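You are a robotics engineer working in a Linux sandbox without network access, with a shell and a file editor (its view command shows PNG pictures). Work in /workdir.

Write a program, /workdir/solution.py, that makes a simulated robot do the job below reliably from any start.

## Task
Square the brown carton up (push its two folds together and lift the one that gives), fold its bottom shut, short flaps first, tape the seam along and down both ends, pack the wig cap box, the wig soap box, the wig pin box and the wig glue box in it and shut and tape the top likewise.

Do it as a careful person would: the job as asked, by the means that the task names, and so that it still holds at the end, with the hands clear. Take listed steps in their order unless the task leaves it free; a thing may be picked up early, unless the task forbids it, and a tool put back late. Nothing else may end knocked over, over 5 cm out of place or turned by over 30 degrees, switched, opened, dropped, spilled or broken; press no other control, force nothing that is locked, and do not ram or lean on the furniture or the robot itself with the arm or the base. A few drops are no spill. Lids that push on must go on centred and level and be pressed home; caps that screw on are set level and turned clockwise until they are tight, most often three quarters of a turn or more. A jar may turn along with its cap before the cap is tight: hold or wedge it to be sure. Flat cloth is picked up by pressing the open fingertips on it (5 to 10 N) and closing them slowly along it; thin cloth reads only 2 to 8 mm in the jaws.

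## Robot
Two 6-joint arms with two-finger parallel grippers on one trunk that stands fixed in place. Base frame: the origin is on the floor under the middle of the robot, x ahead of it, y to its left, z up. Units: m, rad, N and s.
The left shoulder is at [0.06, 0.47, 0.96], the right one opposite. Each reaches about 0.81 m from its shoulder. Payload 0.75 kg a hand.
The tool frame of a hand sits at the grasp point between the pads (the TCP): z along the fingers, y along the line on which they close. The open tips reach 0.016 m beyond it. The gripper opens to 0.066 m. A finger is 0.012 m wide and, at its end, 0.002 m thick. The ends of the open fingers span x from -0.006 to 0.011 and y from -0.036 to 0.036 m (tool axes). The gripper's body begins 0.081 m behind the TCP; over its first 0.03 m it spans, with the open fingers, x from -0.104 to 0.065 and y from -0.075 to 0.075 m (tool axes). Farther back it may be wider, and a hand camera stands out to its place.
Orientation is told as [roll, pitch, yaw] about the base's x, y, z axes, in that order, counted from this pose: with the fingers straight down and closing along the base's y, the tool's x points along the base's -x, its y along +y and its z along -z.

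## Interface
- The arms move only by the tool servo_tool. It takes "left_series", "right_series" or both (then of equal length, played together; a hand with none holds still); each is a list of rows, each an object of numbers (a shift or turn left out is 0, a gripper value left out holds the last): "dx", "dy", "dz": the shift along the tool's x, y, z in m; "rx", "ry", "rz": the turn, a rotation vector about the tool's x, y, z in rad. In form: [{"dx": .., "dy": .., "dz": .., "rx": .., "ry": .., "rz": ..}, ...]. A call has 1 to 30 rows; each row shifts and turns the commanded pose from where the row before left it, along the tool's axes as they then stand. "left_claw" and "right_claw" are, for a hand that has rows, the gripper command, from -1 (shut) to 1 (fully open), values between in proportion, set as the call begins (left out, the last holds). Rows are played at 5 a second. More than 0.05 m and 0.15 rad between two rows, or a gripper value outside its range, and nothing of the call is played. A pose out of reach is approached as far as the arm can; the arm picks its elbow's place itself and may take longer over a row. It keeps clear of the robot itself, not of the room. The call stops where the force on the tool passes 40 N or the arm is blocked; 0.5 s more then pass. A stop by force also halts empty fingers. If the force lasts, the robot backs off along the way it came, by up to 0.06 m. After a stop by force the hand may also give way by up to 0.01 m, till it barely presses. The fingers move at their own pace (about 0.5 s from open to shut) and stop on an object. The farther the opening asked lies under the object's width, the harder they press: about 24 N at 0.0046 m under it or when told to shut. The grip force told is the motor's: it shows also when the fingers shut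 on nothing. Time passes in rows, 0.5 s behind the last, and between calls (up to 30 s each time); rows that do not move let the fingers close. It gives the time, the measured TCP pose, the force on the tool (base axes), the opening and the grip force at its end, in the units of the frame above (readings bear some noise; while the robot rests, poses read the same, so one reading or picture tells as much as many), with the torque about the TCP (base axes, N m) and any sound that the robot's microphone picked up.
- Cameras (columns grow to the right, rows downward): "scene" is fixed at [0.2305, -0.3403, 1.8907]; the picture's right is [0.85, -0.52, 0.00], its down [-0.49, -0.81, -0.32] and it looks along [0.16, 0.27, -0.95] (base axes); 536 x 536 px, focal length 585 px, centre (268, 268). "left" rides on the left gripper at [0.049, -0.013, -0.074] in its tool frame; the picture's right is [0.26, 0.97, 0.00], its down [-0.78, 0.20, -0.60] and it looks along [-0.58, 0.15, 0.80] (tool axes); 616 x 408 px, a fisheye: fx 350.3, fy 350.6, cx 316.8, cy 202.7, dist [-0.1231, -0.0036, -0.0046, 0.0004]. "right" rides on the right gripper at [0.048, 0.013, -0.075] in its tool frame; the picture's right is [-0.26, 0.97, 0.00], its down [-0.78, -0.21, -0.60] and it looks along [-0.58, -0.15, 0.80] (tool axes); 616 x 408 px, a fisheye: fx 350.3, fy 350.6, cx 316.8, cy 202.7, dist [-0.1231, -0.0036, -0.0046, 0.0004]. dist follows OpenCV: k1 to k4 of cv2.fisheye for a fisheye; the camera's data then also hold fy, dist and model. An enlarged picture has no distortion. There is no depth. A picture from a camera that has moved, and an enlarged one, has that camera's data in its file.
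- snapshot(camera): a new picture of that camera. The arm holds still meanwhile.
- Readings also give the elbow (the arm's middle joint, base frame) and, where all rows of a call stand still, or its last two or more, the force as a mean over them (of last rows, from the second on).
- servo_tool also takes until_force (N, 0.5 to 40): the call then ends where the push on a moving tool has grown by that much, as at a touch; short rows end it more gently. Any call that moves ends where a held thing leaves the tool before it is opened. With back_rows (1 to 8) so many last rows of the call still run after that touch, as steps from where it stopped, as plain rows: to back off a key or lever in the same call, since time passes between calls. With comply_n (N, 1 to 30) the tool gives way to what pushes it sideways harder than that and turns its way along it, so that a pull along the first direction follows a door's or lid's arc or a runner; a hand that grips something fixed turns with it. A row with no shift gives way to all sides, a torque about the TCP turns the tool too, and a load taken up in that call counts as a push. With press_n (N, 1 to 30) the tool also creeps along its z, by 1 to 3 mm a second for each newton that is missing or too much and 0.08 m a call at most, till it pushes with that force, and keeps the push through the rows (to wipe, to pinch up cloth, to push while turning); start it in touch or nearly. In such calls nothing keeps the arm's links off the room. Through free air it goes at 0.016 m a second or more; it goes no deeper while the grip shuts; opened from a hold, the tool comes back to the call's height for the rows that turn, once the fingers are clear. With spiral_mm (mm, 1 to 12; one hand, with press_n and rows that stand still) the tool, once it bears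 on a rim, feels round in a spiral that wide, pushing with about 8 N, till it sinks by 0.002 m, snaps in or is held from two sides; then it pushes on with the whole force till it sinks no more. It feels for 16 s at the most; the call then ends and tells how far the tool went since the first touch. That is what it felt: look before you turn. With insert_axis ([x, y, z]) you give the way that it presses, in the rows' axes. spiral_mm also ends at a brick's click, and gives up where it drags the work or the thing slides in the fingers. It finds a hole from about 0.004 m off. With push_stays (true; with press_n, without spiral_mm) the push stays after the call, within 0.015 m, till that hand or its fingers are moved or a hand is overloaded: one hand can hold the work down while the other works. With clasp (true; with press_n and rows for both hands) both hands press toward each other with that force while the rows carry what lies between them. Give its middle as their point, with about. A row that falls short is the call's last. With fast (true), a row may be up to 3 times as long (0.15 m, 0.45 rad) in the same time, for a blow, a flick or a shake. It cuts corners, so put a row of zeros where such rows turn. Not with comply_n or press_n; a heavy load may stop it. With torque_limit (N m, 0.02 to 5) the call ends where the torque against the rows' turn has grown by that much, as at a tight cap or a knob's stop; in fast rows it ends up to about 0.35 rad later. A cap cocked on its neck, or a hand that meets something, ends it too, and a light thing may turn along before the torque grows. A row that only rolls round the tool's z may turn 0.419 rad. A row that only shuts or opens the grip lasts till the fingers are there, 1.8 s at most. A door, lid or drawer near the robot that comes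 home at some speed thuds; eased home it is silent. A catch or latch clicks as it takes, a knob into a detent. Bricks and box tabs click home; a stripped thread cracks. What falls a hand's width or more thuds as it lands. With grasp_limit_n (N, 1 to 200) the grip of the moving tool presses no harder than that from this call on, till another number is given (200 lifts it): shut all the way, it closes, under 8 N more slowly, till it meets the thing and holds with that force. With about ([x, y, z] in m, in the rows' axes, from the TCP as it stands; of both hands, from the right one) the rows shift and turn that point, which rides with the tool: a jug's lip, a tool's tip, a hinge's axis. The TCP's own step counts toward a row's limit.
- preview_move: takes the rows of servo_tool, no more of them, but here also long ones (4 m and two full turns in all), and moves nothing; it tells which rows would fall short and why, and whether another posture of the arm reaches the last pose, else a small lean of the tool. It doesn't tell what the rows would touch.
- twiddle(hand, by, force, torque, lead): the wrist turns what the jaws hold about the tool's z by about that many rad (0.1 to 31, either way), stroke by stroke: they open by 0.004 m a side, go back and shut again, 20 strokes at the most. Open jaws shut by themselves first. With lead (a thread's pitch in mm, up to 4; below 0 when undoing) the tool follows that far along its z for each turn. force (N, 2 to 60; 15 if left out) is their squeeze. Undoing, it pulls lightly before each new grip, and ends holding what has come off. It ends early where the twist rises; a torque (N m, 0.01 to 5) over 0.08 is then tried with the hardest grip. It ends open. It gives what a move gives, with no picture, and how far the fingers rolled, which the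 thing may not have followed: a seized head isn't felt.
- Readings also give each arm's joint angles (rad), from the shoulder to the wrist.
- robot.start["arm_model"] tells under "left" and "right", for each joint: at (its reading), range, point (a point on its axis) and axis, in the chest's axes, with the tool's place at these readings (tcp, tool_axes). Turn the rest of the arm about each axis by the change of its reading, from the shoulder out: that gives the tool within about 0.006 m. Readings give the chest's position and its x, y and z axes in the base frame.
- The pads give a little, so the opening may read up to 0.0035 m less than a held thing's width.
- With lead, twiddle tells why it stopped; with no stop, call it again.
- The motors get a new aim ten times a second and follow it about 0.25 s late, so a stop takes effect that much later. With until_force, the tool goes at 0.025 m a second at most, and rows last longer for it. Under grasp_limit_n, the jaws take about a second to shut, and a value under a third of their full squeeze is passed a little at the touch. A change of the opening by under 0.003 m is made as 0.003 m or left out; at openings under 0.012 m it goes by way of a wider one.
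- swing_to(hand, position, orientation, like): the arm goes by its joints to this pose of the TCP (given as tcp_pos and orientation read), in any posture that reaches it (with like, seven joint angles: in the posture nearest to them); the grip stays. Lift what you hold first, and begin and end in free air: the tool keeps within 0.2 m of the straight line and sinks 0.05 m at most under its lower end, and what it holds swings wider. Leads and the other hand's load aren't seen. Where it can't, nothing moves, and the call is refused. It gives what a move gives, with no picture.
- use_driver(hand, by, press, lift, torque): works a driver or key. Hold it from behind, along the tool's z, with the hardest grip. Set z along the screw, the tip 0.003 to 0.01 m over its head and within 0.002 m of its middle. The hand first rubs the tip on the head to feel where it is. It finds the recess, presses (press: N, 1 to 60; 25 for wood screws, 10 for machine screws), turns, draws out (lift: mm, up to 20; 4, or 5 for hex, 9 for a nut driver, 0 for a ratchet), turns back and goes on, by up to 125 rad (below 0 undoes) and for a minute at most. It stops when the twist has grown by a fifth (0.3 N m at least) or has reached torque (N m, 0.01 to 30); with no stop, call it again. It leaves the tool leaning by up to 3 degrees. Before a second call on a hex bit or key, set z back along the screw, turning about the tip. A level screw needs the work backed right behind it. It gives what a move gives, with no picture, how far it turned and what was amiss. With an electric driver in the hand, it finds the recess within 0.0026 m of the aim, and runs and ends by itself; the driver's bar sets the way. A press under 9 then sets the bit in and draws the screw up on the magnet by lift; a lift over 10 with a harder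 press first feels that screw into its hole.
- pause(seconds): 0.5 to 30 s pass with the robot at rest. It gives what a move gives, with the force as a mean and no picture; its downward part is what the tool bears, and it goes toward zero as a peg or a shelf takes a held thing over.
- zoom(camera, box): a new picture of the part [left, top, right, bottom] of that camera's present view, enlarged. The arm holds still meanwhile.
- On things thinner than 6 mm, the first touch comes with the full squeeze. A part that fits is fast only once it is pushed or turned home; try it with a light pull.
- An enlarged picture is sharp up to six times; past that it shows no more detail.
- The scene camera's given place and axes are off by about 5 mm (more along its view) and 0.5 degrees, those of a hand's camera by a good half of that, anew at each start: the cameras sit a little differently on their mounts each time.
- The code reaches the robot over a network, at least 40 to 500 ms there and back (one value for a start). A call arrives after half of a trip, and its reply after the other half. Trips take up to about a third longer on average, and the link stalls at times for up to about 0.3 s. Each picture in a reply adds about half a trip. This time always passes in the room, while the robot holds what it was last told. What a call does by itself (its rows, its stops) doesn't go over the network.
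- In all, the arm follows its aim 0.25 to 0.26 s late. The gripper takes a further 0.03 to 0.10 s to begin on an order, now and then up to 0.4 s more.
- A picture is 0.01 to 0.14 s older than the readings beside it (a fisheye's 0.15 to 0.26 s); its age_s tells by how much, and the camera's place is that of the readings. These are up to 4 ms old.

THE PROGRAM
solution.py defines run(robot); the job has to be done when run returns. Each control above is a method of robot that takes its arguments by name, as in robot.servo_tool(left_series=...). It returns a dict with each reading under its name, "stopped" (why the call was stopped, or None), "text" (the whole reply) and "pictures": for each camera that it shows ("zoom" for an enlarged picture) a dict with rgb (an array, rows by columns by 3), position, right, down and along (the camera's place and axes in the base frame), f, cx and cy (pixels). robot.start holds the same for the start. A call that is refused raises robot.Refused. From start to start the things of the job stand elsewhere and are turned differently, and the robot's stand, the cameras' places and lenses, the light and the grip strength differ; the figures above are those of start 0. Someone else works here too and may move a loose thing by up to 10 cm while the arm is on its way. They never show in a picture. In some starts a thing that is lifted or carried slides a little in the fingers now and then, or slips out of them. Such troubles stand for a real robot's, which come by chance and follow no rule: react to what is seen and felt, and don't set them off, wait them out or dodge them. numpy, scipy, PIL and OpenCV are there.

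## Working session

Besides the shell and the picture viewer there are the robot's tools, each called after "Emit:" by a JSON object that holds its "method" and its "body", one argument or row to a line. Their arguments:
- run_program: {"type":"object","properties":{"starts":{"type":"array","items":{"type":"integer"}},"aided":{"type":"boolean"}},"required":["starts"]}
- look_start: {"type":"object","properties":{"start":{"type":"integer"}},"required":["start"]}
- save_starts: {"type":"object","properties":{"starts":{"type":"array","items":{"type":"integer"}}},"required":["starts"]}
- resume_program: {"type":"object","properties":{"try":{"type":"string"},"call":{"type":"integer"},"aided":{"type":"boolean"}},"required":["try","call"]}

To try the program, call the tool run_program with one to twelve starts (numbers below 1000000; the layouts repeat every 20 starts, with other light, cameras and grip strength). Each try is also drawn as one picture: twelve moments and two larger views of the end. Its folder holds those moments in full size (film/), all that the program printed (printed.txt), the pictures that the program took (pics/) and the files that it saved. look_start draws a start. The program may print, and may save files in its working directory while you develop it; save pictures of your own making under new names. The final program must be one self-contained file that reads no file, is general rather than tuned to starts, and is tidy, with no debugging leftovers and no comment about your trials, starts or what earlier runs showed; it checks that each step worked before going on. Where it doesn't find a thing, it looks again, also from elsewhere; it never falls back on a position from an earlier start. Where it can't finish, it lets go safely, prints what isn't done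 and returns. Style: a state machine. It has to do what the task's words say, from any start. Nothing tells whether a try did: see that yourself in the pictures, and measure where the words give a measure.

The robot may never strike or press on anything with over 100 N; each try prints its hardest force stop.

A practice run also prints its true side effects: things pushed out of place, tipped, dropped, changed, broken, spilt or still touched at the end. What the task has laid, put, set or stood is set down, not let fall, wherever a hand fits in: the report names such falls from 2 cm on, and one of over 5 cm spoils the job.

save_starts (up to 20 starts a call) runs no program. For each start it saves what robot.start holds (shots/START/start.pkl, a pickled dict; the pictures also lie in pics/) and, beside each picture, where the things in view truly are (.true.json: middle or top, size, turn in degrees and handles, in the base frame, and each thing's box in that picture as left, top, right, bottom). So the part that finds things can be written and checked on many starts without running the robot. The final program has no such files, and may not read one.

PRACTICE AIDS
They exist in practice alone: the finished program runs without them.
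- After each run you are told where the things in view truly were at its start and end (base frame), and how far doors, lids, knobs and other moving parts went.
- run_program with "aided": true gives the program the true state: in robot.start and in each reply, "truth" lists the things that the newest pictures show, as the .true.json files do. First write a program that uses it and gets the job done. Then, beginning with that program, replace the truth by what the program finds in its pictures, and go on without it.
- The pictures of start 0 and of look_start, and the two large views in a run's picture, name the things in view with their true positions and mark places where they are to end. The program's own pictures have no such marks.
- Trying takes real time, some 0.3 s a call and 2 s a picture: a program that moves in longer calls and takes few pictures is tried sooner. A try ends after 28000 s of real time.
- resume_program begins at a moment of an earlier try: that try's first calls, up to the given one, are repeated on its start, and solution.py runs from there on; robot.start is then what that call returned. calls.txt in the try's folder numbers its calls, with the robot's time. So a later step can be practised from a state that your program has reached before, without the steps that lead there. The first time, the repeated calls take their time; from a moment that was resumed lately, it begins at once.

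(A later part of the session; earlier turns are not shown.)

```bash
cd /workdir
cat src/a_base.py src/b_arms.py src/c_carton.py
```

```text
from collections import Counter

import cv2
import numpy as np
from scipy.optimize import least_squares, minimize
from scipy.spatial.transform import Rotation

X, Y, Z = np.eye(3)
HANDS = ("left", "right")
SIDE = {"left": 1.0, "right": -1.0}
DOWN = np.diag([-1.0, 1.0, -1.0])
SIGNS = np.array([(i, j, k) for i in (-1, 1) for j in (-1, 1) for k in (-1, 1)])
rad = np.radians


# ---------------------------------------------------------------- geometry

def unit(v):
    v = np.asarray(v, float)
    return v / (np.linalg.norm(v, axis=-1, keepdims=True) + 1e-12)


def rot(axis, angle=1.0):
    return cv2.Rodrigues(np.asarray(axis, float) * angle)[0]


def rotvec(R):
    return Rotation.from_matrix(R).as_rotvec()


def pose(p=(0, 0, 0), R=None):
    T = np.eye(4)
    T[:3, 3] = p
    if R is not None:
        T[:3, :3] = R
    return T


def inv(T):
    return pose(-T[:3, :3].T @ T[:3, 3], T[:3, :3].T)


def apply(T, points):
    return np.asarray(points, float) @ T[:3, :3].T + T[:3, 3]


def shifted(T, d):
    return pose(T[:3, 3] + d, T[:3, :3])


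def aim(along, closing):
    """Tool axes with the fingers along one direction, closing as nearly as can be along another."""
    z = unit(along)
    y = unit(closing - z * (z @ closing))
    return np.column_stack([np.cross(y, z), y, z])


def blend(A, B, t):
    turn = rotvec(A[:3, :3].T @ B[:3, :3])
    return pose(A[:3, 3] * (1 - t) + B[:3, 3] * t, A[:3, :3] @ rot(turn, t))


def gap(A, B):
    return np.linalg.norm(A[:3, 3] - B[:3, 3]), np.linalg.norm(rotvec(A[:3, :3].T @ B[:3, :3]))


def wrap(a, period=2 * np.pi):
    return (a + period / 2) % period - period / 2


# ---------------------------------------------------------------- arm kinematics

UPPER, ELBOW_SET, FOREARM, HAND = 0.3, 0.06, 0.3, 0.2
Q_LOW = np.array([-3.05, -1.81, 0.04, -3.05, -1.83, -3.05])
Q_HIGH = np.array([3.05, 1.22, 3.10, 3.05, 2.19, 3.05])
STRETCHED = 0.5


def shoulder(hand):
    return np.array([0.06, 0.47 * SIDE[hand], 0.96])


def forward(hand, q):
    """Tool pose for six joint angles, all counted as on the right arm."""
    base = rot(Z, q[0])
    fore = base @ rot(Y, q[1] + q[2])
    R = fore @ rot(Z, q[3]) @ rot(Y, q[4]) @ rot(Z, q[5])
    elbow = shoulder(hand) + base @ rot(Y, q[1]) @ [ELBOW_SET, 0, UPPER]
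    return pose(elbow + FOREARM * fore[:, 2] + HAND * R[:, 2], R)


def inverse(hand, T, near):
    """Joint angles for a tool pose, in the wrist posture nearest to the given angles."""
    w = T[:3, 3] - HAND * T[:3, 2] - shoulder(hand)
    upper, bend = np.hypot(UPPER, ELBOW_SET), np.arctan2(ELBOW_SET, UPPER)
    elbow = np.arccos(np.clip((w @ w - upper ** 2 - FOREARM ** 2) / (2 * upper * FOREARM), -1, 1))
    lean = np.arctan2(np.hypot(w[0], w[1]), w[2])
    lean -= np.arctan2(FOREARM * np.sin(elbow), upper + FOREARM * np.cos(elbow))
    arm = [np.arctan2(w[1], w[0]), lean - bend, elbow + bend]
    M = (rot(Z, arm[0]) @ rot(Y, arm[1] + arm[2])).T @ T[:3, :3]
    options = []
    for s in (1, -1):
        wrist = [np.arctan2(s * M[1, 2], s * M[0, 2]), s * np.arccos(np.clip(M[2, 2], -1, 1)),
                 np.arctan2(s * M[2, 1], -s * M[2, 0])]
        q = np.array(arm + wrist)
        options.append(near + wrap(q - near))
    return min(options, key=lambda q: np.abs(q - near).sum())


def follow(hand, q, path):
    """The postures that an arm goes through along a path, beginning with the given one."""
    joints = [q]
    for T in path:
        joints.append(inverse(hand, T, joints[-1]))
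    return np.array(joints)


def room(q):
    """How far a posture keeps from the ends of the joints and from a stretched elbow."""
    return min((q - Q_LOW).min(), (Q_HIGH - q).min(), q[2] - STRETCHED)


def read_pose(reply, hand):
    R = Rotation.from_euler("xyz", reply[hand + "_orientation"]).as_matrix() @ DOWN
    return pose(reply[hand + "_tcp_pos"], R)


def read_joints(reply, hand):
    s = -SIDE[hand]
    return np.array(reply[hand + "_joint angles"])[[0, 1, 3, 4, 5, 6]] * [s, 1, 1, s, 1, s]


def rows_for(start, path):
    rows = []
    for T in path:
        step = inv(start) @ T
        values = np.r_[step[:3, 3], rotvec(step[:3, :3])]
        rows.append(dict(zip(("dx", "dy", "dz", "rx", "ry", "rz"), map(float, values))))
        start = T
    return rows


# ---------------------------------------------------------------- motion

STIFFNESS = np.array([140.0, 110.0, 380.0, 60.0, 120.0, 20.0])
JAW = 0.066
TIP = 0.016
TABLE = 0.74


class Trouble(Exception):
    """A step did not work out."""


class Cramped(Trouble):
    """An arm lacks the reach or the room for a step."""


def yielding(hand, q, T):
    """How far each joint sags under the arm's weight, and how far its friction holds it back."""
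    base, top = rot(Z, q[0]), shoulder(hand)
    out = base[:, 0]
    elbow = top + base @ rot(Y, q[1]) @ [ELBOW_SET, 0, UPPER]
    wrist, palm = T[:3, 3] - HAND * T[:3, 2], T[:3, 3] - 0.1 * T[:3, 2]
    fore = base @ rot(Y, q[1] + q[2])
    droop = np.cross(T[:3, 2], -Z)
    at_shoulder = ((palm - top) + 0.8 * (wrist - top) + 0.9 * (elbow - top)) @ out
    at_elbow = ((palm - elbow) + 0.6 * (wrist - elbow)) @ out
    sag = [0, 1 + 22.5 * at_shoulder, 14 * at_elbow, 6.5 * droop @ fore[:, 2], 4 * droop @ (fore @ rot(Z, q[3]))[:, 1], 0]
    friction = [3, 6.4 + 14.5 * abs(at_shoulder), 4.6 + 7 * abs(at_elbow), 4.5, 4, 3]
    return np.array(sag) / 1000, np.array(friction) / 1000


def torques(hand, q, T, force):
    """The joint torques with which the tool exerts a force."""
    base, top, tip = rot(Z, q[0]), shoulder(hand), T[:3, 3]
    elbow = top + base @ rot(Y, q[1]) @ [ELBOW_SET, 0, UPPER]
    wrist, fore = tip - HAND * T[:3, 2], base @ rot(Y, q[1] + q[2])
    axes = [Z, base[:, 1], base[:, 1], fore[:, 2], (fore @ rot(Z, q[3]))[:, 1], T[:3, 2]]
    return np.array([a @ np.cross(tip - p, force) for a, p in zip(axes, [top, top, elbow, wrist, wrist, wrist])])


class Arm:
    """What was commanded of one arm and where it is; errors holds its joints' offsets and those of its camera's mount."""

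    def __init__(self, hand):
        self.hand = hand
        self.errors = np.zeros(12)
        self.lead = np.zeros(6)
        self.trim = np.zeros(6)
        self.push = np.zeros(3)
        self.sent = self.goal = self.q = None

    def read(self, reply):
        self.motors = inverse(self.hand, read_pose(reply, self.hand), read_joints(reply, self.hand))
        self.joints = self.motors + self.errors[:6]
        self.at = forward(self.hand, self.joints)
        self.width = reply[self.hand + "_grip_width"]
        self.force = np.array(reply[self.hand + "_contact_force"])

    def motors_for(self, q):
        """The angles to ask of the motors so that the joints come to rest at q."""
        return q - self.errors[:6] - yielding(self.hand, q, forward(self.hand, q))[0]

    def command_for(self, T):
        """The pose to ask for so that the arm, held back by its friction, comes to T."""
        q = inverse(self.hand, T, self.q)
        self.friction = yielding(self.hand, q, T)[1]
        self.lead = np.clip(self.lead + 5.0 * (q - self.q), -self.friction, self.friction)
        self.trim *= np.exp(-np.abs(q - self.q).max() / 0.3)
        self.q, self.goal = q, T
        give = torques(self.hand, q, T, self.push) / STIFFNESS
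        return forward(self.hand, self.motors_for(q) + give + self.lead + self.trim)

    def restart(self, sent):
        """Go on from where the arm is, given what it was last commanded."""
        self.sent, self.goal, self.q = sent, self.at, self.joints
        self.lead, self.trim, self.push = np.zeros(6), np.zeros(6), np.zeros(3)

    def yield_to(self, T):
        """Take the pose at which the arm has been stopped for its goal."""
        self.goal, self.q, self.lead = T, inverse(self.hand, T, self.q), np.zeros(6)

    def miss(self):
        return self.at[:3, 3] - self.goal[:3, 3]


class Body:
    """Both arms, moved along paths that are given in the base frame."""

    def __init__(self, robot):
        self.robot = robot
        self.arms = {hand: Arm(hand) for hand in HANDS}
        self.take(robot.start)

    def __getitem__(self, hand):
        return self.arms[hand]

    def take(self, reply):
        self.reply = reply
        for arm in self.arms.values():
            arm.read(reply)
        return reply

    def correct(self, errors):
        """Reckon with these errors of the arms from now on."""
        for hand, arm in self.arms.items():
            arm.errors = errors[hand]
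            arm.read(self.reply)
            arm.restart(arm.sent)

    def swing(self, hand, T, like=None):
        """Go by the joints to a pose; afterwards the commanded pose is known exactly."""
        arm = self[hand]
        q = arm.motors_for(inverse(hand, T, arm.joints if like is None else like))
        sent = forward(hand, q)
        s = -SIDE[hand]
        angles = Rotation.from_matrix(sent[:3, :3] @ DOWN).as_euler("xyz")
        self.take(self.robot.swing_to(hand=hand, position=sent[:3, 3].tolist(), orientation=angles.tolist(),
                                      like=np.insert(q * [s, 1, 1, s, 1, s], 2, 0.0).tolist()))
        arm.restart(sent)
        self.halt_if_stopped([hand])

    def halt_if_stopped(self, hands):
        if self.reply["stopped"]:
            for hand in hands:
                self[hand].restart(forward(hand, self[hand].motors_for(self[hand].joints)))
            raise Trouble("a move was stopped: %s" % self.reply["stopped"])

    def play(self, commands, claws, **options):
        """Send commanded poses as rows, with more rows put in where a step is too long for one."""
        legs = {hand: list(zip([self[hand].sent] + path, path)) for hand, path in commands.items()}
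        parts = [int(max(max(d / 0.045, a / 0.14) for d, a in (gap(*leg) for leg in step))) + 1 for step in zip(*legs.values())]
        commands = {hand: [blend(A, B, (k + 1) / n) for (A, B), n in zip(legs[hand], parts) for k in range(n)] for hand in legs}
        count = sum(parts)
        for first in range(0, count, 30):
            call = dict(options)
            for hand, path in commands.items():
                arm, part = self[hand], path[first:first + 30]
                call[hand + "_series"] = rows_for(arm.sent, part)
                arm.sent = part[-1]
                if hand in claws:
                    call[hand + "_claw"] = float(np.clip(2 * claws[hand] / JAW - 1, -1, 1))
            self.take(self.robot.servo_tool(**call))
            self.halt_if_stopped(commands)

    def move(self, speed=0.12, claws=None, push=None, rows=1, **paths):
        """Run hands through equally many poses, in step with each other.

        push gives the force that a hand is to exert: one for the end of its path, or one for each pose.
        """
        paths = {h: [self[h].goal] + (p if isinstance(p, list) else [p]) for h, p in paths.items()}
        legs = len(next(iter(paths.values()))) - 1
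        cost = [max(max(d / (0.2 * speed), a / min(0.1, speed)) for d, a in (gap(p[i], p[i + 1]) for p in paths.values()))
                for i in range(legs)]
        marks = np.r_[0, np.cumsum(np.array(cost) + 1e-6)]
        for slower in (1, 2, 4):
            shares = np.linspace(0, 1, slower * max(int(np.ceil(marks[-1])), rows) + 1)[1:]
            places = np.interp(shares * marks[-1], marks, np.arange(legs + 1))
            steps = np.minimum(places.astype(int), legs - 1)
            tracks = {h: [blend(p[i], p[i + 1], at - i) for i, at in zip(steps, places)] for h, p in paths.items()}
            joints = np.array([follow(hand, self[hand].q, track) for hand, track in tracks.items()])
            jump = np.abs(np.diff(joints, axis=1)).max()
            if jump < 0.3:
                break
        if jump > 0.45 or min(room(q) for q in joints[:, 1:].reshape(-1, 6)) < 0:
            raise Cramped("an arm can't go through its path")
        commands = {}
        for hand, track in tracks.items():
            arm = self[hand]
            forces = np.vstack([arm.push, (push or {}).get(hand, arm.push)])
            commands[hand] = []
            for at, T in zip(places if len(forces) > 2 else shares, track):
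                arm.push = np.array([np.interp(at, np.arange(len(forces)), f) for f in forces.T])
                commands[hand].append(arm.command_for(T))
        self.play(commands, claws or {})

    def settle(self, *hands, within=0.0015, tries=3):
        """Work off what the free hands still lack of their goals."""
        for _ in range(tries):
            commands = {}
            for hand in hands:
                arm = self[hand]
                if np.linalg.norm(arm.miss()) > within:
                    lack = arm.q - arm.joints
                    turned = (lack * arm.lead < 0) & (np.abs(lack) > 0.002)
                    arm.trim += np.clip(lack, -0.03, 0.03) * np.where(turned, 0.5, 1.0)
                    arm.lead = np.where(turned, np.sign(lack) * arm.friction * 0.8, arm.lead)
                    commands[hand] = [arm.command_for(arm.goal)] * 2
            if not commands:
                return
            self.play(commands, {})

    def land(self, **pushes):
        """Let hands that hover just over something sink onto it under a push alone, and take where they are for their goals."""
        self.move(push=pushes, rows=4, **{hand: self[hand].goal for hand in pushes})
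        for hand in pushes:
            arm = self[hand]
            arm.yield_to(shifted(arm.goal, apply(arm.at, TIP * Z) - apply(arm.goal, TIP * Z)))

    def grip(self, rows=4, limit=None, **widths):
        options = {} if limit is None else {"grasp_limit_n": limit}
        self.play({hand: [self[hand].sent] * rows for hand in widths}, widths, **options)

    def ease(self, *hands):
        """Stop pushing, and take the hands' present poses for their goals."""
        for hand in hands:
            self[hand].yield_to(self[hand].at)
            self[hand].push = max(self[hand].push[2], 0) * Z
        self.play({hand: [self[hand].command_for(self[hand].goal)] * 2 for hand in hands}, {})
# ---------------------------------------------------------------- the carton

LENGTH, WIDTH, HEIGHT, FLAP, CARD = 0.22, 0.15, 0.101, 0.076, 0.0035
WALLS = ("front", "left", "back", "right")
ENDS = {"lower": -1.0, "upper": 1.0}
FLAPS = [(wall, end) for end in ENDS for wall in WALLS]


class Carton:
    """Pose and shape. Its x runs along the seams to the left, its y from front to back wall, its z along the tube."""

    def __init__(self, T, corner=np.pi / 2, flaps=(0,) * 8):
        self.T, self.corner, self.flaps = T, corner, np.array(flaps, float)

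    def at(self, T):
        return Carton(T, self.corner, self.flaps)

    def heading(self):
        return np.arctan2(self.T[1, 0], self.T[0, 0])

    def stands(self):
        return self.T[2, 2] > 0.9

    def shut(self):
        """Whether the long flaps at the upper end lie flat."""
        return self.flaps[[4, 6]].min() > rad(84)

    def floored(self):
        """Whether the lower end is the closed one."""
        return self.flaps[0] > 1

    def folded(self, walls, angle):
        """The same carton with the upper flaps of some walls at another angle."""
        flaps = self.flaps.copy()
        flaps[[FLAPS.index((wall, "upper")) for wall in walls]] = angle
        return Carton(self.T, self.corner, flaps)

    def flipped(self):
        """The same carton, told with its two ends swapped."""
        return Carton(self.T @ np.diag([1.0, -1, -1, 1]), np.pi - self.corner, self.flaps[[6, 5, 4, 7, 2, 1, 0, 3]])

    def facing(self, heading):
        """The same carton, told with its x within a quarter turn of a heading."""
        if self.T[:3, 0] @ rot(Z, heading)[:, 0] > 0:
            return self
        return Carton(self.T @ np.diag([-1.0, -1, 1, 1]), self.corner, self.flaps[[2, 3, 0, 1, 6, 7, 4, 5]])

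    def panels(self):
        """By name: a frame at the middle (x along the hinge, z out of the carton) and the half sizes."""
        slant = np.array([-np.cos(self.corner), np.sin(self.corner), 0])
        found = {}
        for wall, along, middle, size, half in (("front", X, -slant * WIDTH / 2, LENGTH, HEIGHT / 2),
                                                ("left", slant, X * LENGTH / 2, WIDTH, HEIGHT / 2 - CARD),
                                                ("back", -X, slant * WIDTH / 2, LENGTH, HEIGHT / 2),
                                                ("right", -slant, -X * LENGTH / 2, WIDTH, HEIGHT / 2 - CARD)):
            out = np.array([along[1], -along[0], 0])
            middle = middle + out * CARD / 2
            found[wall] = self.T @ pose(middle, np.array([along, Z, out]).T), np.array([size / 2, half, CARD / 2])
            for end, s in ENDS.items():
                angle = self.flaps[FLAPS.index((wall, end))]
                reach = s * Z * np.cos(angle) - out * np.sin(angle)
                axes = np.array([s * along, reach, out * np.cos(angle) + s * Z * np.sin(angle)]).T
                found[wall, end] = (self.T @ pose(middle + s * half * Z + reach * FLAP / 2, axes),
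                                    np.array([size / 2 - 0.001, FLAP / 2, CARD / 2]))
        return found

    def blocks(self, but=()):
        return [panel for name, panel in self.panels().items() if name not in but]

    def corners(self):
        return np.concatenate([apply(T, SIGNS * half) for T, half in self.blocks()])

    def on_table(self, R, place, lift=0.0):
        """The same carton turned to these axes, its middle over a place and its lowest edge on the table."""
        low = self.at(pose(R=R)).corners()[:, 2].min()
        return self.at(pose([place[0], place[1], TABLE + lift - low], R))

    def on_flap(self, wall, r, off=0.0):
        """A point on the outside of an upper flap, this far from the middle of its hinge."""
        return apply(self.panels()[wall, "upper"][0], [0, r - FLAP / 2, CARD / 2 + off])
```

```bash
cd /workdir; cat src/s_job.py; cat src/m_hands.py; cat exp/dev2.py; cat tools/sl.py
```

```text
# ---------------------------------------------------------------- the job as a state machine

TAPING, PACKING = ((0.39, 0.105), SEAM, (0.018, rad(9))), ((0.39, 0.0), rad(3), (0.02, rad(6)))
PATIENCE = {"survey": 2, "look": 45, "drag": 3, "square_up": 4, "stand_up": 3, "shift": 7, "short_flaps": 3, "long_flaps": 4,
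            "fetch": 5, "tape": 3, "put_back": 6, "inspect": 6, "turn_over": 6, "spread": 4, "pack": 10, "count": 10,
            "set_down": 4, "retreat": 12}


class Job(Packer):
    """Each state is a method that does one step and names the next state; a step that fails leads to "retreat"."""

    def __init__(self, robot):
        super().__init__(robot)
        self.taped, self.unpacked, self.visits = 0, list(BOXES), Counter()
        self.state, self.cramped, self.gun_astray = "survey", False, False

    def may(self, state):
        return self.visits[state, self.taped] < PATIENCE[state]

    def run(self):
        trouble = None
        while self.state != "done" and self.may(self.state):
            state = self.state
            self.visits[state, self.taped] += 1
            self.entering(state)
            try:
                self.state = getattr(self, state)() or "look"
            except (Trouble, self.robot.Refused) as error:
                trouble, self.cramped, self.state = error, isinstance(error, Cramped), "retreat"
                self.note("TROUBLE", error)
        if self.state != "done":
            self.give_up(trouble)

    def give_up(self, trouble):
        """Put down what is held, take the hands clear and tell what is left to do."""
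        for step in (self.retreat, self.set_down, self.put_back, self.clear_hands):
            try:
                step()
            except (Trouble, self.robot.Refused) as error:
                trouble = error
        left = ["shutting and taping the bottom"][self.taped:] + ["packing the " + name for name in self.unpacked]
        left += ["shutting and taping the top"] * (self.taped < 2) + ["putting the tape gun back"] * self.gun_astray
        print("Stopped before %r (last trouble: %s). Not done: %s." % (self.state, trouble, ", ".join(left)))

    def clear_hands(self):
        for hand in HANDS if self.carton else ():
            self.park(hand)

    def station(self):
        """The place and heading at which the standing carton is to be worked on next, and how far off it may be."""
        place, heading, slack = PACKING if self.carton.floored() and self.unpacked else TAPING
        return self.free_place(place, heading), heading, np.array(slack) / (2 if self.cramped else 1)

    def next_step(self):
        """The state that the carton, as last seen, calls for."""
        k = self.carton
        if abs(k.T[2, 1]) > 0.9:
            if k.corner < rad(12) and self.flat_shift().any() and self.may("drag"):
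                return "drag"
            return "square_up" if k.corner < rad(76) else "stand_up"
        if not k.stands():
            return "turn_over"
        if self.taped == 2:
            return "done"
        place, heading, slack = self.station()
        if ((np.linalg.norm(k.T[:2, 3] - place), abs(k.heading() - heading)) > slack).any() and self.may("shift"):
            return "shift"
        if self.taped and not k.floored():
            return "turn_over"
        long, short = k.flaps[[4, 6]], k.flaps[[5, 7]]
        if k.floored() and self.unpacked:
            return "spread" if long.max() > rad(-22) and self.may("spread") else "pack"
        if long.min() > rad(40):
            return "fetch"
        if short.min() > rad(81) and self.visits["long_flaps", self.taped] <= self.visits["short_flaps", self.taped]:
            return "long_flaps"
        return "spread" if long.max() > rad(14) else "short_flaps"

    # ---- the states

    def survey(self):
        self.take_stock()

    def look(self):
        self.find_carton()
        state, self.cramped = self.next_step(), False
        return state

    def drag(self):
        self.drag_flat()

    def square_up(self):
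        self.square(self.visits["square_up", 0] - 1)

    def stand_up(self):
        self.turn_up(self.free_place(*TAPING[:2]))

    def shift(self):
        self.shift_carton(*self.station()[:2])

    def short_flaps(self):
        again = self.visits["short_flaps", self.taped] > 1
        self.fold_short(146 if self.taped else 157, 25 if again else 18 if self.taped else 8)

    def long_flaps(self):
        self.fold_long()

    def fetch(self):
        self.search(GUN)
        if not self.gun_astray:
            self.gun_home = self.things[GUN][0]
        self.fetch_gun()
        self.gun_astray = True
        self.measure_gun()
        if abs(self.pivot - PIVOT) > rad(14) or abs(self.pinch[0] - CHOKED[0]) > 0.018:
            raise Trouble("the gun sits badly in the fingers")
        return "put_back" if self.taped == 2 else "tape"

    def tape(self):
        self.lay_tape()
        return "put_back"

    def put_back(self):
        if self.holds("left"):
            self.measure_gun()
            self.return_gun()
            self.search(GUN)
            far, turn = gap(self.things[GUN][0], self.gun_home)
            self.gun_astray = bool(far > 0.04 or turn > rad(25))
        return "inspect"

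    def inspect(self):
        views = self.find_carton(FACING_ENDS)
        shares = tape_shares(views, self.carton) * self.carton.stands()
        self.note("tape", shares)
        if shares[1] > 0.4:
            self.carton, self.maybe = self.carton.folded(("front", "back"), np.pi / 2), []
        if (shares > (0.6, 0.85, 0.6)).all():
            self.taped = 2 if self.carton.floored() else 1
        return "fetch" if self.taped == 2 and self.gun_astray else self.next_step()

    def turn_over(self):
        self.tip_over(self.free_place(*TAPING[:2]) + [0.01, 0])

    def spread(self):
        self.spread_flaps()

    def pack(self):
        name = self.unpacked[0]
        self.search(name)
        self.pick_box(name)
        self.stow_box(name)
        return "count"

    def count(self):
        """Glare can hide a box in the carton, so one that was let go inside also counts if it shows nowhere outside."""
        name = self.unpacked[0]
        if self.lies_inside(name) or (name not in self.fumbled and not self.shows(name)):
            self.unpacked.remove(name)
        self.follow_carton("left")
        return self.next_step() if self.unpacked else "look"

    def set_down(self):
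        if self.holds("right"):
            self.return_box()

    def retreat(self):
        if self.carton is None:
            return "survey"
        self.body.ease(*HANDS)
        boxed = self.holds("right")
        for hand in HANDS:
            if self.holds(hand) and self.body[hand].width < 0.014:
                self.loads[hand] = NO_LOAD
            self.draw_back(hand)
        if self.holds("left"):
            return "put_back"
        return "set_down" if self.holds("right") else "count" if boxed else "look"


def run(robot):
    Job(robot).run()


# ---------------------------------------------------------------- the work place

TRAYS = ("order tray", "gun tray")
GUN_PARTS = (((37, 9, 0), 0, (54, 23, 29)), ((37, 9, 0), 45, (54, 23, 29)), ((37, 9, 0), 90, (54, 23, 29)), ((37, 9, 0), 135, (54, 23, 29)),
             ((-80, -17.5, 0), 0, (74, 11, 17)), ((115, -40, 0), 0, (39, 23, 29)))
NO_LOAD = np.zeros((0, 4))


def parts(name, T, half):
    if name != GUN:
        return [(T, half)]
    return [(T @ pose(np.array(at) / 1000, rot(Z, rad(turn))), np.array(size) / 1000) for at, turn, size in GUN_PARTS]


def tip_pose(tip, R, edge=0.0):
    """The tool pose that puts the middle of the fingertips, or an edge of them, at a point."""
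    return pose(tip - R @ [edge, 0, TIP], R)


def other(hand):
    return HANDS[hand == "left"]


class Bench:
    """The robot with what it knows of the things round it; maybe lists other ways in which the carton may now be."""

    def __init__(self, robot):
        self.robot, self.body = robot, Body(robot)
        self.things, self.carton, self.maybe, self.fumbled = {}, None, [], set()
        self.loads = {hand: NO_LOAD for hand in HANDS}

    def shape(self, hand, width=None):
        return np.r_[hand_balls(hand, self.body[hand].width if width is None else width), self.loads[hand]]

    def fixed(self, but=()):
        """The trunk and the known things, as blocks."""
        return TRUNK + [part for name, thing in self.things.items() if name not in but for part in parts(name, *thing)]

    def arm(self, hand):
        """An arm with what it holds, as blocks."""
        arm = self.body[hand]
        return arm_blocks(hand, arm.joints, arm.width) + [(arm.at @ pose(ball[:3]), np.full(3, 0.85 * ball[3])) for ball in self.loads[hand]]

    def holds(self, hand):
        return len(self.loads[hand]) > 0

    def obstacles(self, hand):
        return self.fixed() + self.arm(other(hand)) + (self.carton.blocks() if self.carton else [])

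    def free_place(self, place, heading):
        """The place nearest to a wanted one, to its left or right, where the standing carton keeps off the trays and off a hand at the gun."""
        rim = np.array([(x * (LENGTH / 2 + CARD), y * (WIDTH / 2 + CARD), 0) for x in np.linspace(-1, 1, 21) for y in np.linspace(-1, 1, 15)])
        taken = [self.things[name] for name in TRAYS] + [(self.gun_home @ pose(PINCHED), np.array([0.03, 0.082, 0.05]))]
        for aside in sorted(np.arange(-0.1, 0.16, 0.004), key=abs):
            free = place + aside * np.array([-0.25, 1])
            if distances(rim @ rot(Z, heading).T + [*free, TABLE + 0.005], taken).min() > 0.012:
                return free
        raise Trouble("there is no room for the carton between the trays")

    def travel(self, hand, q, width=None):
        """Bring a hand to a posture, round all that is known to be in the way."""
        arm = self.body[hand]
        shape = self.shape(hand, max(arm.width, width or 0))
        claws = {} if width is None else {hand: width}
        start = arm.q
        if np.abs(q - start).max() < 0.06:
            return self.body.move(0.15, claws, **{hand: forward(hand, q)})
        for cost, through in detours(hand, start, q, shape, self.obstacles(hand) + [TABLE_TOP])[:3]:
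            self.note("travel", hand, round(cost, 1), len(through))
            if cost > 30:
                break
            try:
                if through[0] is not start:
                    self.body.move(0.2, **{hand: forward(hand, through[0])})
                for posture in through[1:]:
                    self.body.swing(hand, forward(hand, posture), posture)
            except self.robot.Refused:
                self.note("refused")
                start = arm.q
                continue
            if through[-1] is not q or claws:
                self.body.move(0.15, claws, **{hand: forward(hand, q)})
            return
        raise Cramped("the %s hand finds no free way" % hand)

    def enter(self, way, width=None):
        """Bring a hand to the beginning of a way."""
        self.note(way.hand, way.key, "cost %.1f gap %.0f graze %.0f" % (way.cost, way.gap * 1000, way.graze * 1000), way.q[0].round(2), way.q[-1].round(2))
        if way.cost > 100:
            raise Cramped("the %s hand can't get at its work" % way.hand)
        self.travel(way.hand, way.q[0], width)

    def draw_back(self, hand):
        """Draw a hand out of what it is at: back along its fingers, or as nearly so as the arm can."""
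        arm = self.body[hand]
        back = -arm.goal[:3, 2]
        for way in (0.05 * back + 0.02 * Z, 0.06 * Z, 0.04 * unit(shoulder(hand) - arm.goal[:3, 3]) + 0.03 * Z):
            poses = dense([arm.goal, shifted(arm.goal, way)])[0]
            joints = follow(hand, arm.q, poses[1:])
            if min(room(q) for q in joints[1:]) > 0.02 and gaps(hand, joints, poses, self.shape(hand), TRUNK).min() > 0.01:
                return self.body.move(0.08, **{hand: poses[-1]})
def gun_now(j, hand='left'):
    b = j.body; t = b.robot.truth['red tape gun']; A = b[hand].at; d = unit(np.array(t['centre']) - t['handles'][0]); y = A[:3, 1]
    x = unit(d - y * (d @ y)); return gun_truth(b.robot, np.column_stack([x, y, np.cross(x, y)]))
def gcheck(j, tag):
    b = j.body; G = gun_now(j); T = inv(b['left'].at) @ G; I = lambda v: ','.join('%d' % round(x) for x in v)
    S = seam_frame(j.carton); L = inv(S) @ G
    log('[%d t%.0f] %s' % (b.robot.n, b.robot.t, tag), ' '.join('%s m %s F %s w%.1f' % (h[0].upper(), I(S[:3, :3].T @ b[h].miss() * 1000), I(S[:3, :3].T @ b[h].force), b[h].width * 1000) for h in HANDS),
        '| gun%s pinch %s pivot %.0f play %.1f roller %s lean %.0f axis %s' % ('' if 'red tape gun' in b.robot.fresh else ' OLD', I(apply(inv(T), [0, 0, TIP - 0.004]) * 1000), np.degrees(np.arctan2(T[2, 0], -T[0, 0])), np.degrees(np.arcsin(T[1, 0])),
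        I(apply(L, ROLLER) * 1000), np.degrees(np.arctan2(-L[0, 0], -L[2, 0])), I(L[:3, 2] * 57.3)), 'own %.0f %.0f' % (np.degrees(np.arctan2(G[2, 1], -G[2, 0])), np.degrees(np.arcsin(G[2, 2]))), 'grip %.1f' % b.reply['left_grip_force'])
    return G
def dump_views(j, name, views, **more):
    pickle.dump(dict(views=[dict(v.__dict__) for v in views], truth=dict(j.robot.truth), fresh=list(j.robot.fresh), errors={h: j.body[h].errors for h in HANDS},
                     joints={h: (j.body[h].joints, j.body[h].width) for h in HANDS}, **more), open('v_%s.pkl' % name, 'wb'))

# dev wrapper for the state machine: logs against the truth when aided, dumps views, checkpoints at each state
I_ = lambda v: ','.join('%d' % round(x) for x in v)
class DevJob(Job):
    def __init__(self, robot):
        b, extra = begin(robot)
        Job.__init__(self, b.robot) if CK is None else None
        self.robot, self.body = b.robot, b
        if extra:
            state = dict(extra); LAST[0] = Carton(state.pop('LAST'))
            for k, v in state.items():
                if k in ('carton',): v = v and Carton(*v)
                if k == 'maybe': v = [Carton(*x) for x in v]
                if k == 'pick': w = Way.__new__(Way); w.__dict__.update(v); v = w
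                setattr(self, k, v)
            self.visits[self.state, self.taped] -= 1
    troubles = 0
    def note(self, *w):
        log('   ', *w); self.troubles += w[0] == 'TROUBLE'
    def aided(self): return bool(self.robot.truth)
    def entering(self, state):
        log('STATE %s [%d t%.0f]' % (state, self.robot.n, self.robot.t))
        s = {k: v for k, v in self.__dict__.items() if k not in ('robot', 'body')}; pk = lambda c: (c.T, c.corner, c.flaps)
        if self.carton is not None: s['carton'] = pk(self.carton)
        s['maybe'] = [pk(c) for c in self.maybe]
        if 'pick' in s: s['pick'] = dict(s['pick'].__dict__)
        pickle.dump(dict(n=self.robot.n, arms={h: self.body[h].__dict__ for h in HANDS}, scene={k: v for k, v in SCENE.items() if k != 'rgb'}, extra=dict(s, LAST=LAST[0].T if LAST[0] is not None else pose()), truth=self.robot.truth), open('ck_%d.pkl' % self.robot.n, 'wb'))
    def hands(self, tag):
        b = self.body
        return '[%d t%.0f] %s ' % (self.robot.n, self.robot.t, tag) + ' '.join('%s m %s w%.0f' % (h[0].upper(), I_(b[h].miss() * 1000), b[h].width * 1000) for h in HANDS if b[h].goal is not None)
    def truek(self, near):
        if not any(k in self.robot.fresh for k in ('left wall', 'right wall', 'back wall')) or sum('flap' in k or 'wall' in k for k in self.robot.fresh) < 3: return None
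        Ts = [near.T] + ([LAST[0].T] if LAST[0] is not None else [])
        cands = [T @ np.diag(d) for T in Ts for d in ([1., 1, 1, 1], [1., -1, -1, 1], [-1., -1, 1, 1], [-1., 1, -1, 1])]
        k = LAST[0] = min((carton_truth(self.robot, T) for T in cands), key=lambda c: c.err); err = k.err
        if k.T[:3, 2] @ near.T[:3, 2] < 0: k = k.flipped()
        if k.T[:3, 0] @ near.T[:3, 0] < 0: k = Carton(k.T @ np.diag([-1., -1, 1, 1]), k.corner, k.flaps[[2, 3, 0, 1, 6, 7, 4, 5]])
        k.err = err
        return k
    def kstr(self, k):
        return '%s az%.0f ez %s co%.0f fl %s' % (I_(k.T[:3, 3] * 1000), np.degrees(np.arctan2(-k.T[0, 1], k.T[1, 1]) if abs(k.T[2, 0]) > .7 else k.heading()), I_(k.T[:3, 2] * 10), np.degrees(k.corner), I_(np.degrees(k.flaps[4:])))
    def check(self, tag):
        k = self.truek(self.carton) if self.aided() else None
        log('  ' + self.hands(tag), '| true ' + self.kstr(k) if k else '')
    def dump(self, name, views, **more):
        if DUMP: dump_views(self, '%03d_%s' % (self.robot.n, name) if name != 'cal' else name, views, **more)
    def kcheck(self, views, k, q, fits):
        t = self.truek(k) if self.aided() else None
        log('  SEEN', self.kstr(k), 'q%.2f' % q, I_(sorted((f[1] for f in fits), reverse=True)[:4]), '| true ' + self.kstr(t) if t else '')
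        pk = lambda c: (c.T, c.corner, c.flaps)
        self.dump('look', views, carton=pk(t or k), belief=pk(self.carton), seen=pk(k), maybe=[pk(c) for c in self.maybe])
    def tcheck(self, name, T, q, colours):
        t = self.robot.fresh.get(name) or self.robot.truth.get(name)
        log('  FOUND', name, I_(T[:3, 3] * 1000), 'y%.0f q%.2f' % (np.degrees(np.arctan2(T[1, 0], T[0, 0])), q), '| true %s y%s t%s' % (I_(np.array(t['centre']) * 1000), t['yaw'], t.get('tilt')) if t else '')
        if len(colours) < 3: self.dump(name.split()[1], [c.view for c in colours], name_=name, T=T)
    def hcheck(self, views, values, q):
        log('  HELD', I_(values[:3] * 1000), I_(np.degrees(values[3:])), 'q%.2f' % q); self.dump('held', views, tool=self.body['left'].at); self.gcheck('held')
    def gcheck(self, tag):
        if self.aided() and 'red tape gun' in self.robot.truth: gcheck(self, tag)
        else: log('  ' + self.hands(tag))
    def bcheck(self, name, tag):
        t = self.robot.truth.get(name)
        log('  ' + self.hands(tag), '| %s in carton %s in tool %s yaw %s tilt %s' % ('' if name in self.robot.fresh else 'OLD', I_(apply(inv(self.carton.T), t['centre']) * 1000), I_(apply(inv(self.body['right'].at), t['centre']) * 1000), t['yaw'], t.get('tilt')) if t else '')
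    def may(self, state):
        return Job.may(self, state) and not (STOP and STOP(self, state))
    def give_up(self, trouble):
        log('GIVE UP', self.state, trouble)
        if not (STOP and STOP(self, self.state)): Job.give_up(self, trouble)
def run(robot):
    j = DevJob(robot)
    try: j.run()
    except Exception as e:
        import traceback; log(traceback.format_exc()); print('FAILED', repr(e))
    log('END', j.state, 'taped', j.taped, j.unpacked, 't%.0f' % j.robot.t); print('END', j.state, j.taped, len(j.unpacked))
DUMP, STOP = True, lambda j, state: j.troubles > 4 and state == 'look'
# compact log: sl.py RUN_startN [from call] [to call] ; flags env: R=1 roll lines, G=1 gun lines, C=1 check lines, F=1 found, P=1 plans
import sys,glob,re,os
E=lambda k:os.environ.get(k)
for d in sorted(glob.glob('/workdir/runs/%s'%sys.argv[1]) or glob.glob('/workdir/runs/%s*'%sys.argv[1])):
    a=int(sys.argv[2]) if len(sys.argv)>2 else 0; b=int(sys.argv[3]) if len(sys.argv)>3 else 9999
    n=0; out=[]; heard=''
    for l in open(d+'/log.txt'):
        l=l.rstrip(); m=re.search(r'\[(\d+) t\d+\]',l)
        if m: n=int(m.group(1))
        if not a<=n<=b: continue
        s=l.strip()
        if s.startswith('STATE'): out.append('\n%s@%d'%(s.split()[1],n) if s.split()[1] not in ('look','retreat','count','inspect') or E('S') else s.split()[1]+'@%d'%n)
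        elif s.startswith('SEEN'):
            m=re.match(r'SEEN (\S+) (az\S+) ez (\S+) (co\S+) fl (\S+) (q\S+) (\S*) ?(?:\| true (\S+) (az\S+) ez \S+ (co\S+) fl (\S+))?',s); g=m.groups()
            t=' '.join(g[i] for i in (0,1,3,4,5))
            if g[7]:
                v=lambda x:[float(y) for y in re.findall(r'-?\d+',x)]
                dp=max(abs(p-q) for p,q in zip(v(g[0]),v(g[7]))); da=abs(v(g[1])[0]-v(g[8])[0]); df=max(abs(p-q) for p,q in zip(v(g[4]),v(g[10]))); dc=abs(v(g[3])[0]-v(g[9])[0])
                if dp>6 or da>2 or df>6 or dc>3: t+=' !TRUE '+' '.join(g[7:])
            if E('S') or '!' in t or float(g[5][1:])<0.06: out.append('{'+t+'}')
        elif s.startswith(('TROUBLE','GIVE','END','tape [','Traceback','File','TypeError','ValueError','KeyError','IndexError','refused')): out.append('**'+s[:110].replace('the force on the tool passed its limit','force')+'**' if not s.startswith('tape') else s)
        elif s.startswith('..'):
            h=re.search(r"heard: ([^']*)",s); heard=h.group(1) if h else ''
            if h and re.search('thud|crack|click',heard): out.append('HEARD '+heard)
        elif s.startswith('HELD'): out.append(s)
        elif s.startswith('FOUND'):
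            if E('F'): out.append('\n  '+s)
        elif s.startswith(('left (','right (','left 0','right 0')):
            c=float(re.search(r'cost (\S+)',s).group(1))
            if E('P') or c>14: out.append('\n  '+re.sub(r'np.float64|(?<=\.\d\d)\d+','',s.split(' [')[0]))
        elif s.startswith('travel'):
            if E('P') or float(s.split()[2])>10: out.append(s)
        elif re.match(r'\[\d+ t\d+\] \[',s):
            if E('R'):
                m=re.match(r'\[(\d+) t\d+\] \[(.*?)\] L m (\S+) (?:F \S+ )?(w\S+) R m (\S+).*?(?:pivot (\S+) play (\S+) roller (\S+) lean (\S+) axis (\S+).*)?$',s); g=m.groups(); v=[float(x) for x in g[1].split(',')]
                out.append('\n  %s to %d,%d l%d: m %s %s R %s'%(g[0],v[0]*1000,v[1]*1000,v[2],g[2],g[3],g[4])+(' pv%s pl%s at %s l%s ax %s'%g[5:] if g[5] else '')+' '+heard)
            heard=''
        elif '| gun' in s:
            if E('G'): out.append('\n  '+re.sub(r' F [-0-9,]+| R m.*?(?= \|)| axis \S+| t\d+(?=\])','',s))
        elif E('C'): out.append('\n  '+re.sub(r' t\d+(?=\])| ez 0,0,10|array','',s)[:170])
    print('=====',d.split('/')[-1],' '.join(out))
```

```bash
cd /workdir; for s in 0 9 3 6 2 13; do a=$(grep -m1 'STATE short_flaps' runs/095_start$s/log.txt | sed 's/.*\[\([0-9]*\) .*/\1/'); C=1 S=1 P=1 python3 tools/sl.py 095_start$s $a $((a+32)) | cut -c1-330; done
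```

```text
===== 095_start0 
short_flaps@112 
  right (35, 0, 1) cost 7.2 gap 7 graze 2 travel right 0.6 2 
  left (20, -20, 1) cost 6.7 gap 16 graze -2 travel left 0.7 2 
  [117] slice(1, 3, None) L m 1,0,0 w0 R m -1,0,-1 w0 | true 382,108,866 az37 co93 fl -1,0,-1,0 
  [118] slice(3, 8, None) L m 0,-1,-4 w0 R m 0,0,-1 w0 | true 374,101,866 az39 co92 fl -1,20,-1,42 **TROUBLE a move was stopped: stopped in row 11 (left hand): force at 40 N (the** 
retreat@119 
look@122 
  left (0, 100) cost 0.3 gap 173 graze inf travel left 1.4 2 
  right (0, 320) cost 0.6 gap 148 graze inf travel right 1.9 2 {336,83,866 az39 co91 -2,13,1,35 q0.11} 
shift@131 
  left (40, 60, 0) cost 0.4 gap 60 graze 15 travel left 1.4 2 
  right (30, 80, 180) cost 0.9 gap 42 graze 18 travel right 2.0 3 
  [137] clasped L m -2,-2,1 w60 R m -2,1,2 w60 | true 333,83,866 az38 co89 fl 1,11,-1,34 
  [138] slid L m -3,-3,-1 w60 R m -1,1,2 w60 | true 386,104,866 az39 co87 fl 1,11,-1,34 
look@139 
  left (0, 160) cost 0.3 gap 186 graze inf travel left 1.4 2 
  right (0, 100) cost 0.2 gap 150 graze inf travel right 1.4 2 {390,108,866 az40 co87 0,13,-2,34 q0.14}
===== 095_start9 
short_flaps@99 
  right (35, 0, 1) cost 7.4 gap 8 graze 1 travel right 0.5 2 
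  left (20, -28, 1) cost 10.0 gap 6 graze -3 travel left 0.9 2 
  [104] slice(1, 3, None) L m 1,-1,1 w0 R m -1,0,-1 w0 | true 389,106,866 az35 co90 fl -8,0,1,0 
  [105] slice(3, 8, None) L m -1,1,-5 w0 R m 1,0,-2 w0 | true 382,101,866 az35 co91 fl -8,17,1,44 **TROUBLE a move was stopped: stopped in row 11 (left hand): force at 41 N (the** 
retreat@106 
look@109 
  left (0, 60) cost 0.3 gap 177 graze inf travel left 1.4 2 
  right (0, 320) cost 0.6 gap 145 graze inf travel right 1.5 2 {343,72,866 az34 co94 -10,6,1,37 q0.11} 
shift@118 
  left (40, 60, 0) cost 0.4 gap 46 graze 10 travel left 1.4 2 
  right (30, 80, 180) cost 0.9 gap 37 graze 13 travel right 2.0 2 
  [123] clasped L m -1,-2,1 w60 R m 0,0,2 w60 | true 341,75,866 az35 co92 fl -8,8,1,35 
  [124] slid L m -4,-5,-1 w60 R m -2,1,2 w60 | true 385,106,866 az40 co88 fl -8,8,1,35 
look@125 
  left (0, 160) cost 0.3 gap 185 graze inf travel left 1.7 2 
  right (0, 100) cost 0.2 gap 144 graze inf travel right 1.4 2 {388,108,866 az40 co88 -10,10,1,37 q0.12}
===== 095_start3 
short_flaps@114 
  right (35, 28, -1) cost 11.4 gap 7 graze -4 travel right 0.6 2 
  left (20, 0, -1) cost 9.2 gap 5 graze 3 travel left 0.7 2 
  [119] slice(1, 3, None) L m 1,0,0 w0 R m 0,0,0 w0 | true 385,131,866 az37 co94 fl -1,1,0,0 
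  [120] slice(3, 8, None) L m -2,-3,1 w0 R m 2,1,1 w0 | true 384,129,866 az38 co94 fl -1,34,0,38 
  [121] slice(8, None, None) L m -2,-5,5 w0 R m 1,0,-2 w0 | true 377,123,872 az40 co94 fl -1,161,-1,150 
  [122] settled L m 0,-4,3 w0 R m 2,1,-1 w0 | true 378,123,873 az40 ez 1,0,10 co94 fl -1,162,-1,152 
  [123] held L m 0,-4,3 w0 R m 2,1,-1 w0 | true 378,124,873 az40 ez 1,0,10 co94 fl -1,162,-1,153 
look@124 
  left (0, 200) cost 0.4 gap 180 graze inf travel left 1.3 2 
  right (0, 240) cost 0.2 gap 150 graze inf travel right 0.9 2 {375,132,866 az40 co93 -3,105,-1,108 q0.11} 
long_flaps@132 
  right (36, -40, 0) cost 1.5 gap 28 graze 7 travel right 1.3 2 
  left (24, 20, 270) cost 0.2 gap 29 graze 19 travel left 0.9 2 
  [137] slice(1, 3, None) L m -1,0,-1 w0 R m 2,-2,-1 w0 | true 381,132,867 az39 co93 fl 1,101,4,101 
  [138] slice(3, 8, None) L m 1,0,2 w0 R m 9,-5,-7 w0 | true 376,145,866 az35 co92 fl 16,98,48,93 
  [139] slice(8, None, None) L m -1,1,-5 w0 R m 0,-2,-14 w0 | true 351,184,867 az30 co93 fl 4,98,33,92 
  [140] held L m -1,1,-5 w0 R m 0,-2,-14 w0 | true 351,184,866 az30 co92 fl 5,98,33,92 
look@141 
  left (0, 200) cost 0.2 gap 180 graze inf travel left 0.5 2 
  right (0, 0) cost 0.2 gap 197 graze inf travel right 0.5 2 {346,183,866 az30 co93 4,101,29,91 q0.13}
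===== 095_start6 
short_flaps@150 
  right (35, 0, 1) cost 7.7 gap 7 graze 3 travel right 0.8 2 
  left (20, -20, 1) cost 10.8 gap 11 graze -3 travel left 1.1 3 
  [156] slice(1, 3, None) L m 0,0,1 w0 R m 0,-1,-1 w0 | true 388,113,866 az36 co97 fl -8,1,1,0 
  [157] slice(3, 8, None) L m -1,0,-5 w0 R m 2,0,-2 w0 | true 380,105,866 az40 co96 fl -8,16,0,42 
  [158] slice(8, None, None) L m -2,-6,6 w0 R m 0,1,1 w0 | true 378,108,874 az39 ez 1,0,10 co96 fl -11,161,0,152 
  [159] settled L m -2,-7,4 w0 R m 0,1,1 w0 | true 379,108,875 az39 ez 1,0,10 co96 fl -11,162,0,152 
  [160] held L m -2,-7,4 w0 R m 0,1,1 w0 | true 379,108,875 az39 ez 1,0,10 co96 fl -11,162,0,152 
look@161 
  left (0, 60) cost 0.2 gap 175 graze inf travel left 0.5 2 
  right (0, 60) cost 0.6 gap 142 graze inf travel right 1.3 2 {387,116,866 az42 co94 -10,106,-2,102 q0.10} 
long_flaps@169 
  right (36, -40, 0) cost 1.1 gap 28 graze 7 travel right 0.5 2 
  left (0, 20, 90) cost 0.3 gap 22 graze 13 travel left 0.9 2 
  [174] slice(1, 3, None) L m 0,1,-1 w0 R m 4,-3,2 w0 | true 383,120,866 az41 co92 fl -7,99,5,95 
  [175] slice(3, 8, None) L m 2,0,-3 w0 R m -7,4,-5 w0 | true 393,108,866 az34 co93 fl 55,98,16,92 
  [176] slice(8, None, None) L m 1,2,-1 w0 R m 3,-2,-6 w0 | true 426,70,866 az21 co91 fl 90,98,19,92 
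  [177] held L m 1,2,-1 w0 R m 3,-2,-6 w0 | true 426,69,866 az21 co91 fl 90,98,19,92 
look@178 
  left (0, 60) cost 0.2 gap 222 graze inf travel left 0.5 2 
  right (0, 0) cost 0.2 gap 195 graze inf travel right 0.5 2 {429,74,866 az21 co91 51,101,12,94 q0.11}
===== 095_start2 
short_flaps@112 
  right (35, -10, 1) cost 5.8 gap 10 graze 2 travel right 0.5 2 
  left (20, -28, 1) cost 11.9 gap 6 graze -4 travel left 0.8 2 
  [117] slice(1, 3, None) L m 0,0,1 w0 R m 0,0,-1 w0 | true 401,77,866 az35 co94 fl -1,1,-1,0 
  [118] slice(3, 8, None) L m -1,-1,-5 w0 R m 1,2,-1 w0 | true 394,70,866 az37 co95 fl -2,21,-1,43 **TROUBLE a move was stopped: stopped in row 11 (left hand): force at 40 N (the** 
retreat@119 
look@122 
  left (0, 80) cost 0.3 gap 175 graze inf travel left 1.4 2 
  right (0, 320) cost 0.6 gap 149 graze inf travel right 2.0 2 {349,38,866 az37 co91 -2,14,-2,42 q0.12 !TRUE 357,34,866 az36 co91 -1,13,-1,40} 
shift@131 
  left (40, 60, 0) cost 0.4 gap 46 graze 14 travel left 1.4 2 
  right (30, 80, 180) cost 0.9 gap 52 graze 17 travel right 2.0 3 
  [137] clasped L m -1,-2,2 w60 R m -1,1,2 w60 | true 357,37,866 az35 co88 fl -1,13,-1,40 
  [138] slid L m -3,-4,-2 w60 R m 0,1,1 w60 | true 404,74,866 az38 co86 fl -1,13,-1,40 
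look@139 
  left (0, 160) cost 0.3 gap 183 graze inf travel left 1.7 2 
  right (0, 100) cost 0.2 gap 149 graze inf travel right 1.4 2 {396,80,866 az40 co86 -4,15,-1,43 q0.14 !TRUE 404,75,866 az39 co86 -1,13,-1,40}
===== 095_start13 
short_flaps@113 
  right (35, 0, 1) cost 7.1 gap 7 graze 2 travel right 0.6 2 
  left (20, -28, 1) cost 9.3 gap 7 graze -3 travel left 0.9 2 
  [118] slice(1, 3, None) L m 1,-1,3 w0 R m 0,0,-1 w0 | true 386,104,866 az36 co91 fl -1,0,0,0 
  [119] slice(3, 8, None) L m 1,-1,-5 w0 R m 0,-1,-3 w0 | true 378,97,866 az37 co92 fl -1,18,0,43 **TROUBLE a move was stopped: stopped in row 11 (left hand): force at 42 N (the** 
retreat@120 
look@123 
  left (0, 60) cost 0.3 gap 173 graze inf travel left 1.4 2 
  right (0, 320) cost 0.6 gap 148 graze inf travel right 2.0 2 {339,69,866 az35 co94 -4,11,0,38 q0.12} 
shift@132 
  left (40, 60, 0) cost 0.4 gap 47 graze 11 travel left 1.4 2 
  right (30, 80, 180) cost 0.9 gap 37 graze 15 travel right 2.0 2 
  [137] clasped L m -1,-1,2 w60 R m -1,1,1 w60 | true 337,71,866 az35 co91 fl -1,11,0,36 
  [138] slid L m -2,-4,0 w60 R m -1,1,1 w60 | true 386,106,866 az40 co88 fl -1,11,0,36 
look@139 
  left (0, 160) cost 0.3 gap 183 graze inf travel left 1.7 2 
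  right (0, 100) cost 0.2 gap 146 graze inf travel right 1.4 2 {388,109,866 az40 co87 -4,12,0,38 q0.13}
```

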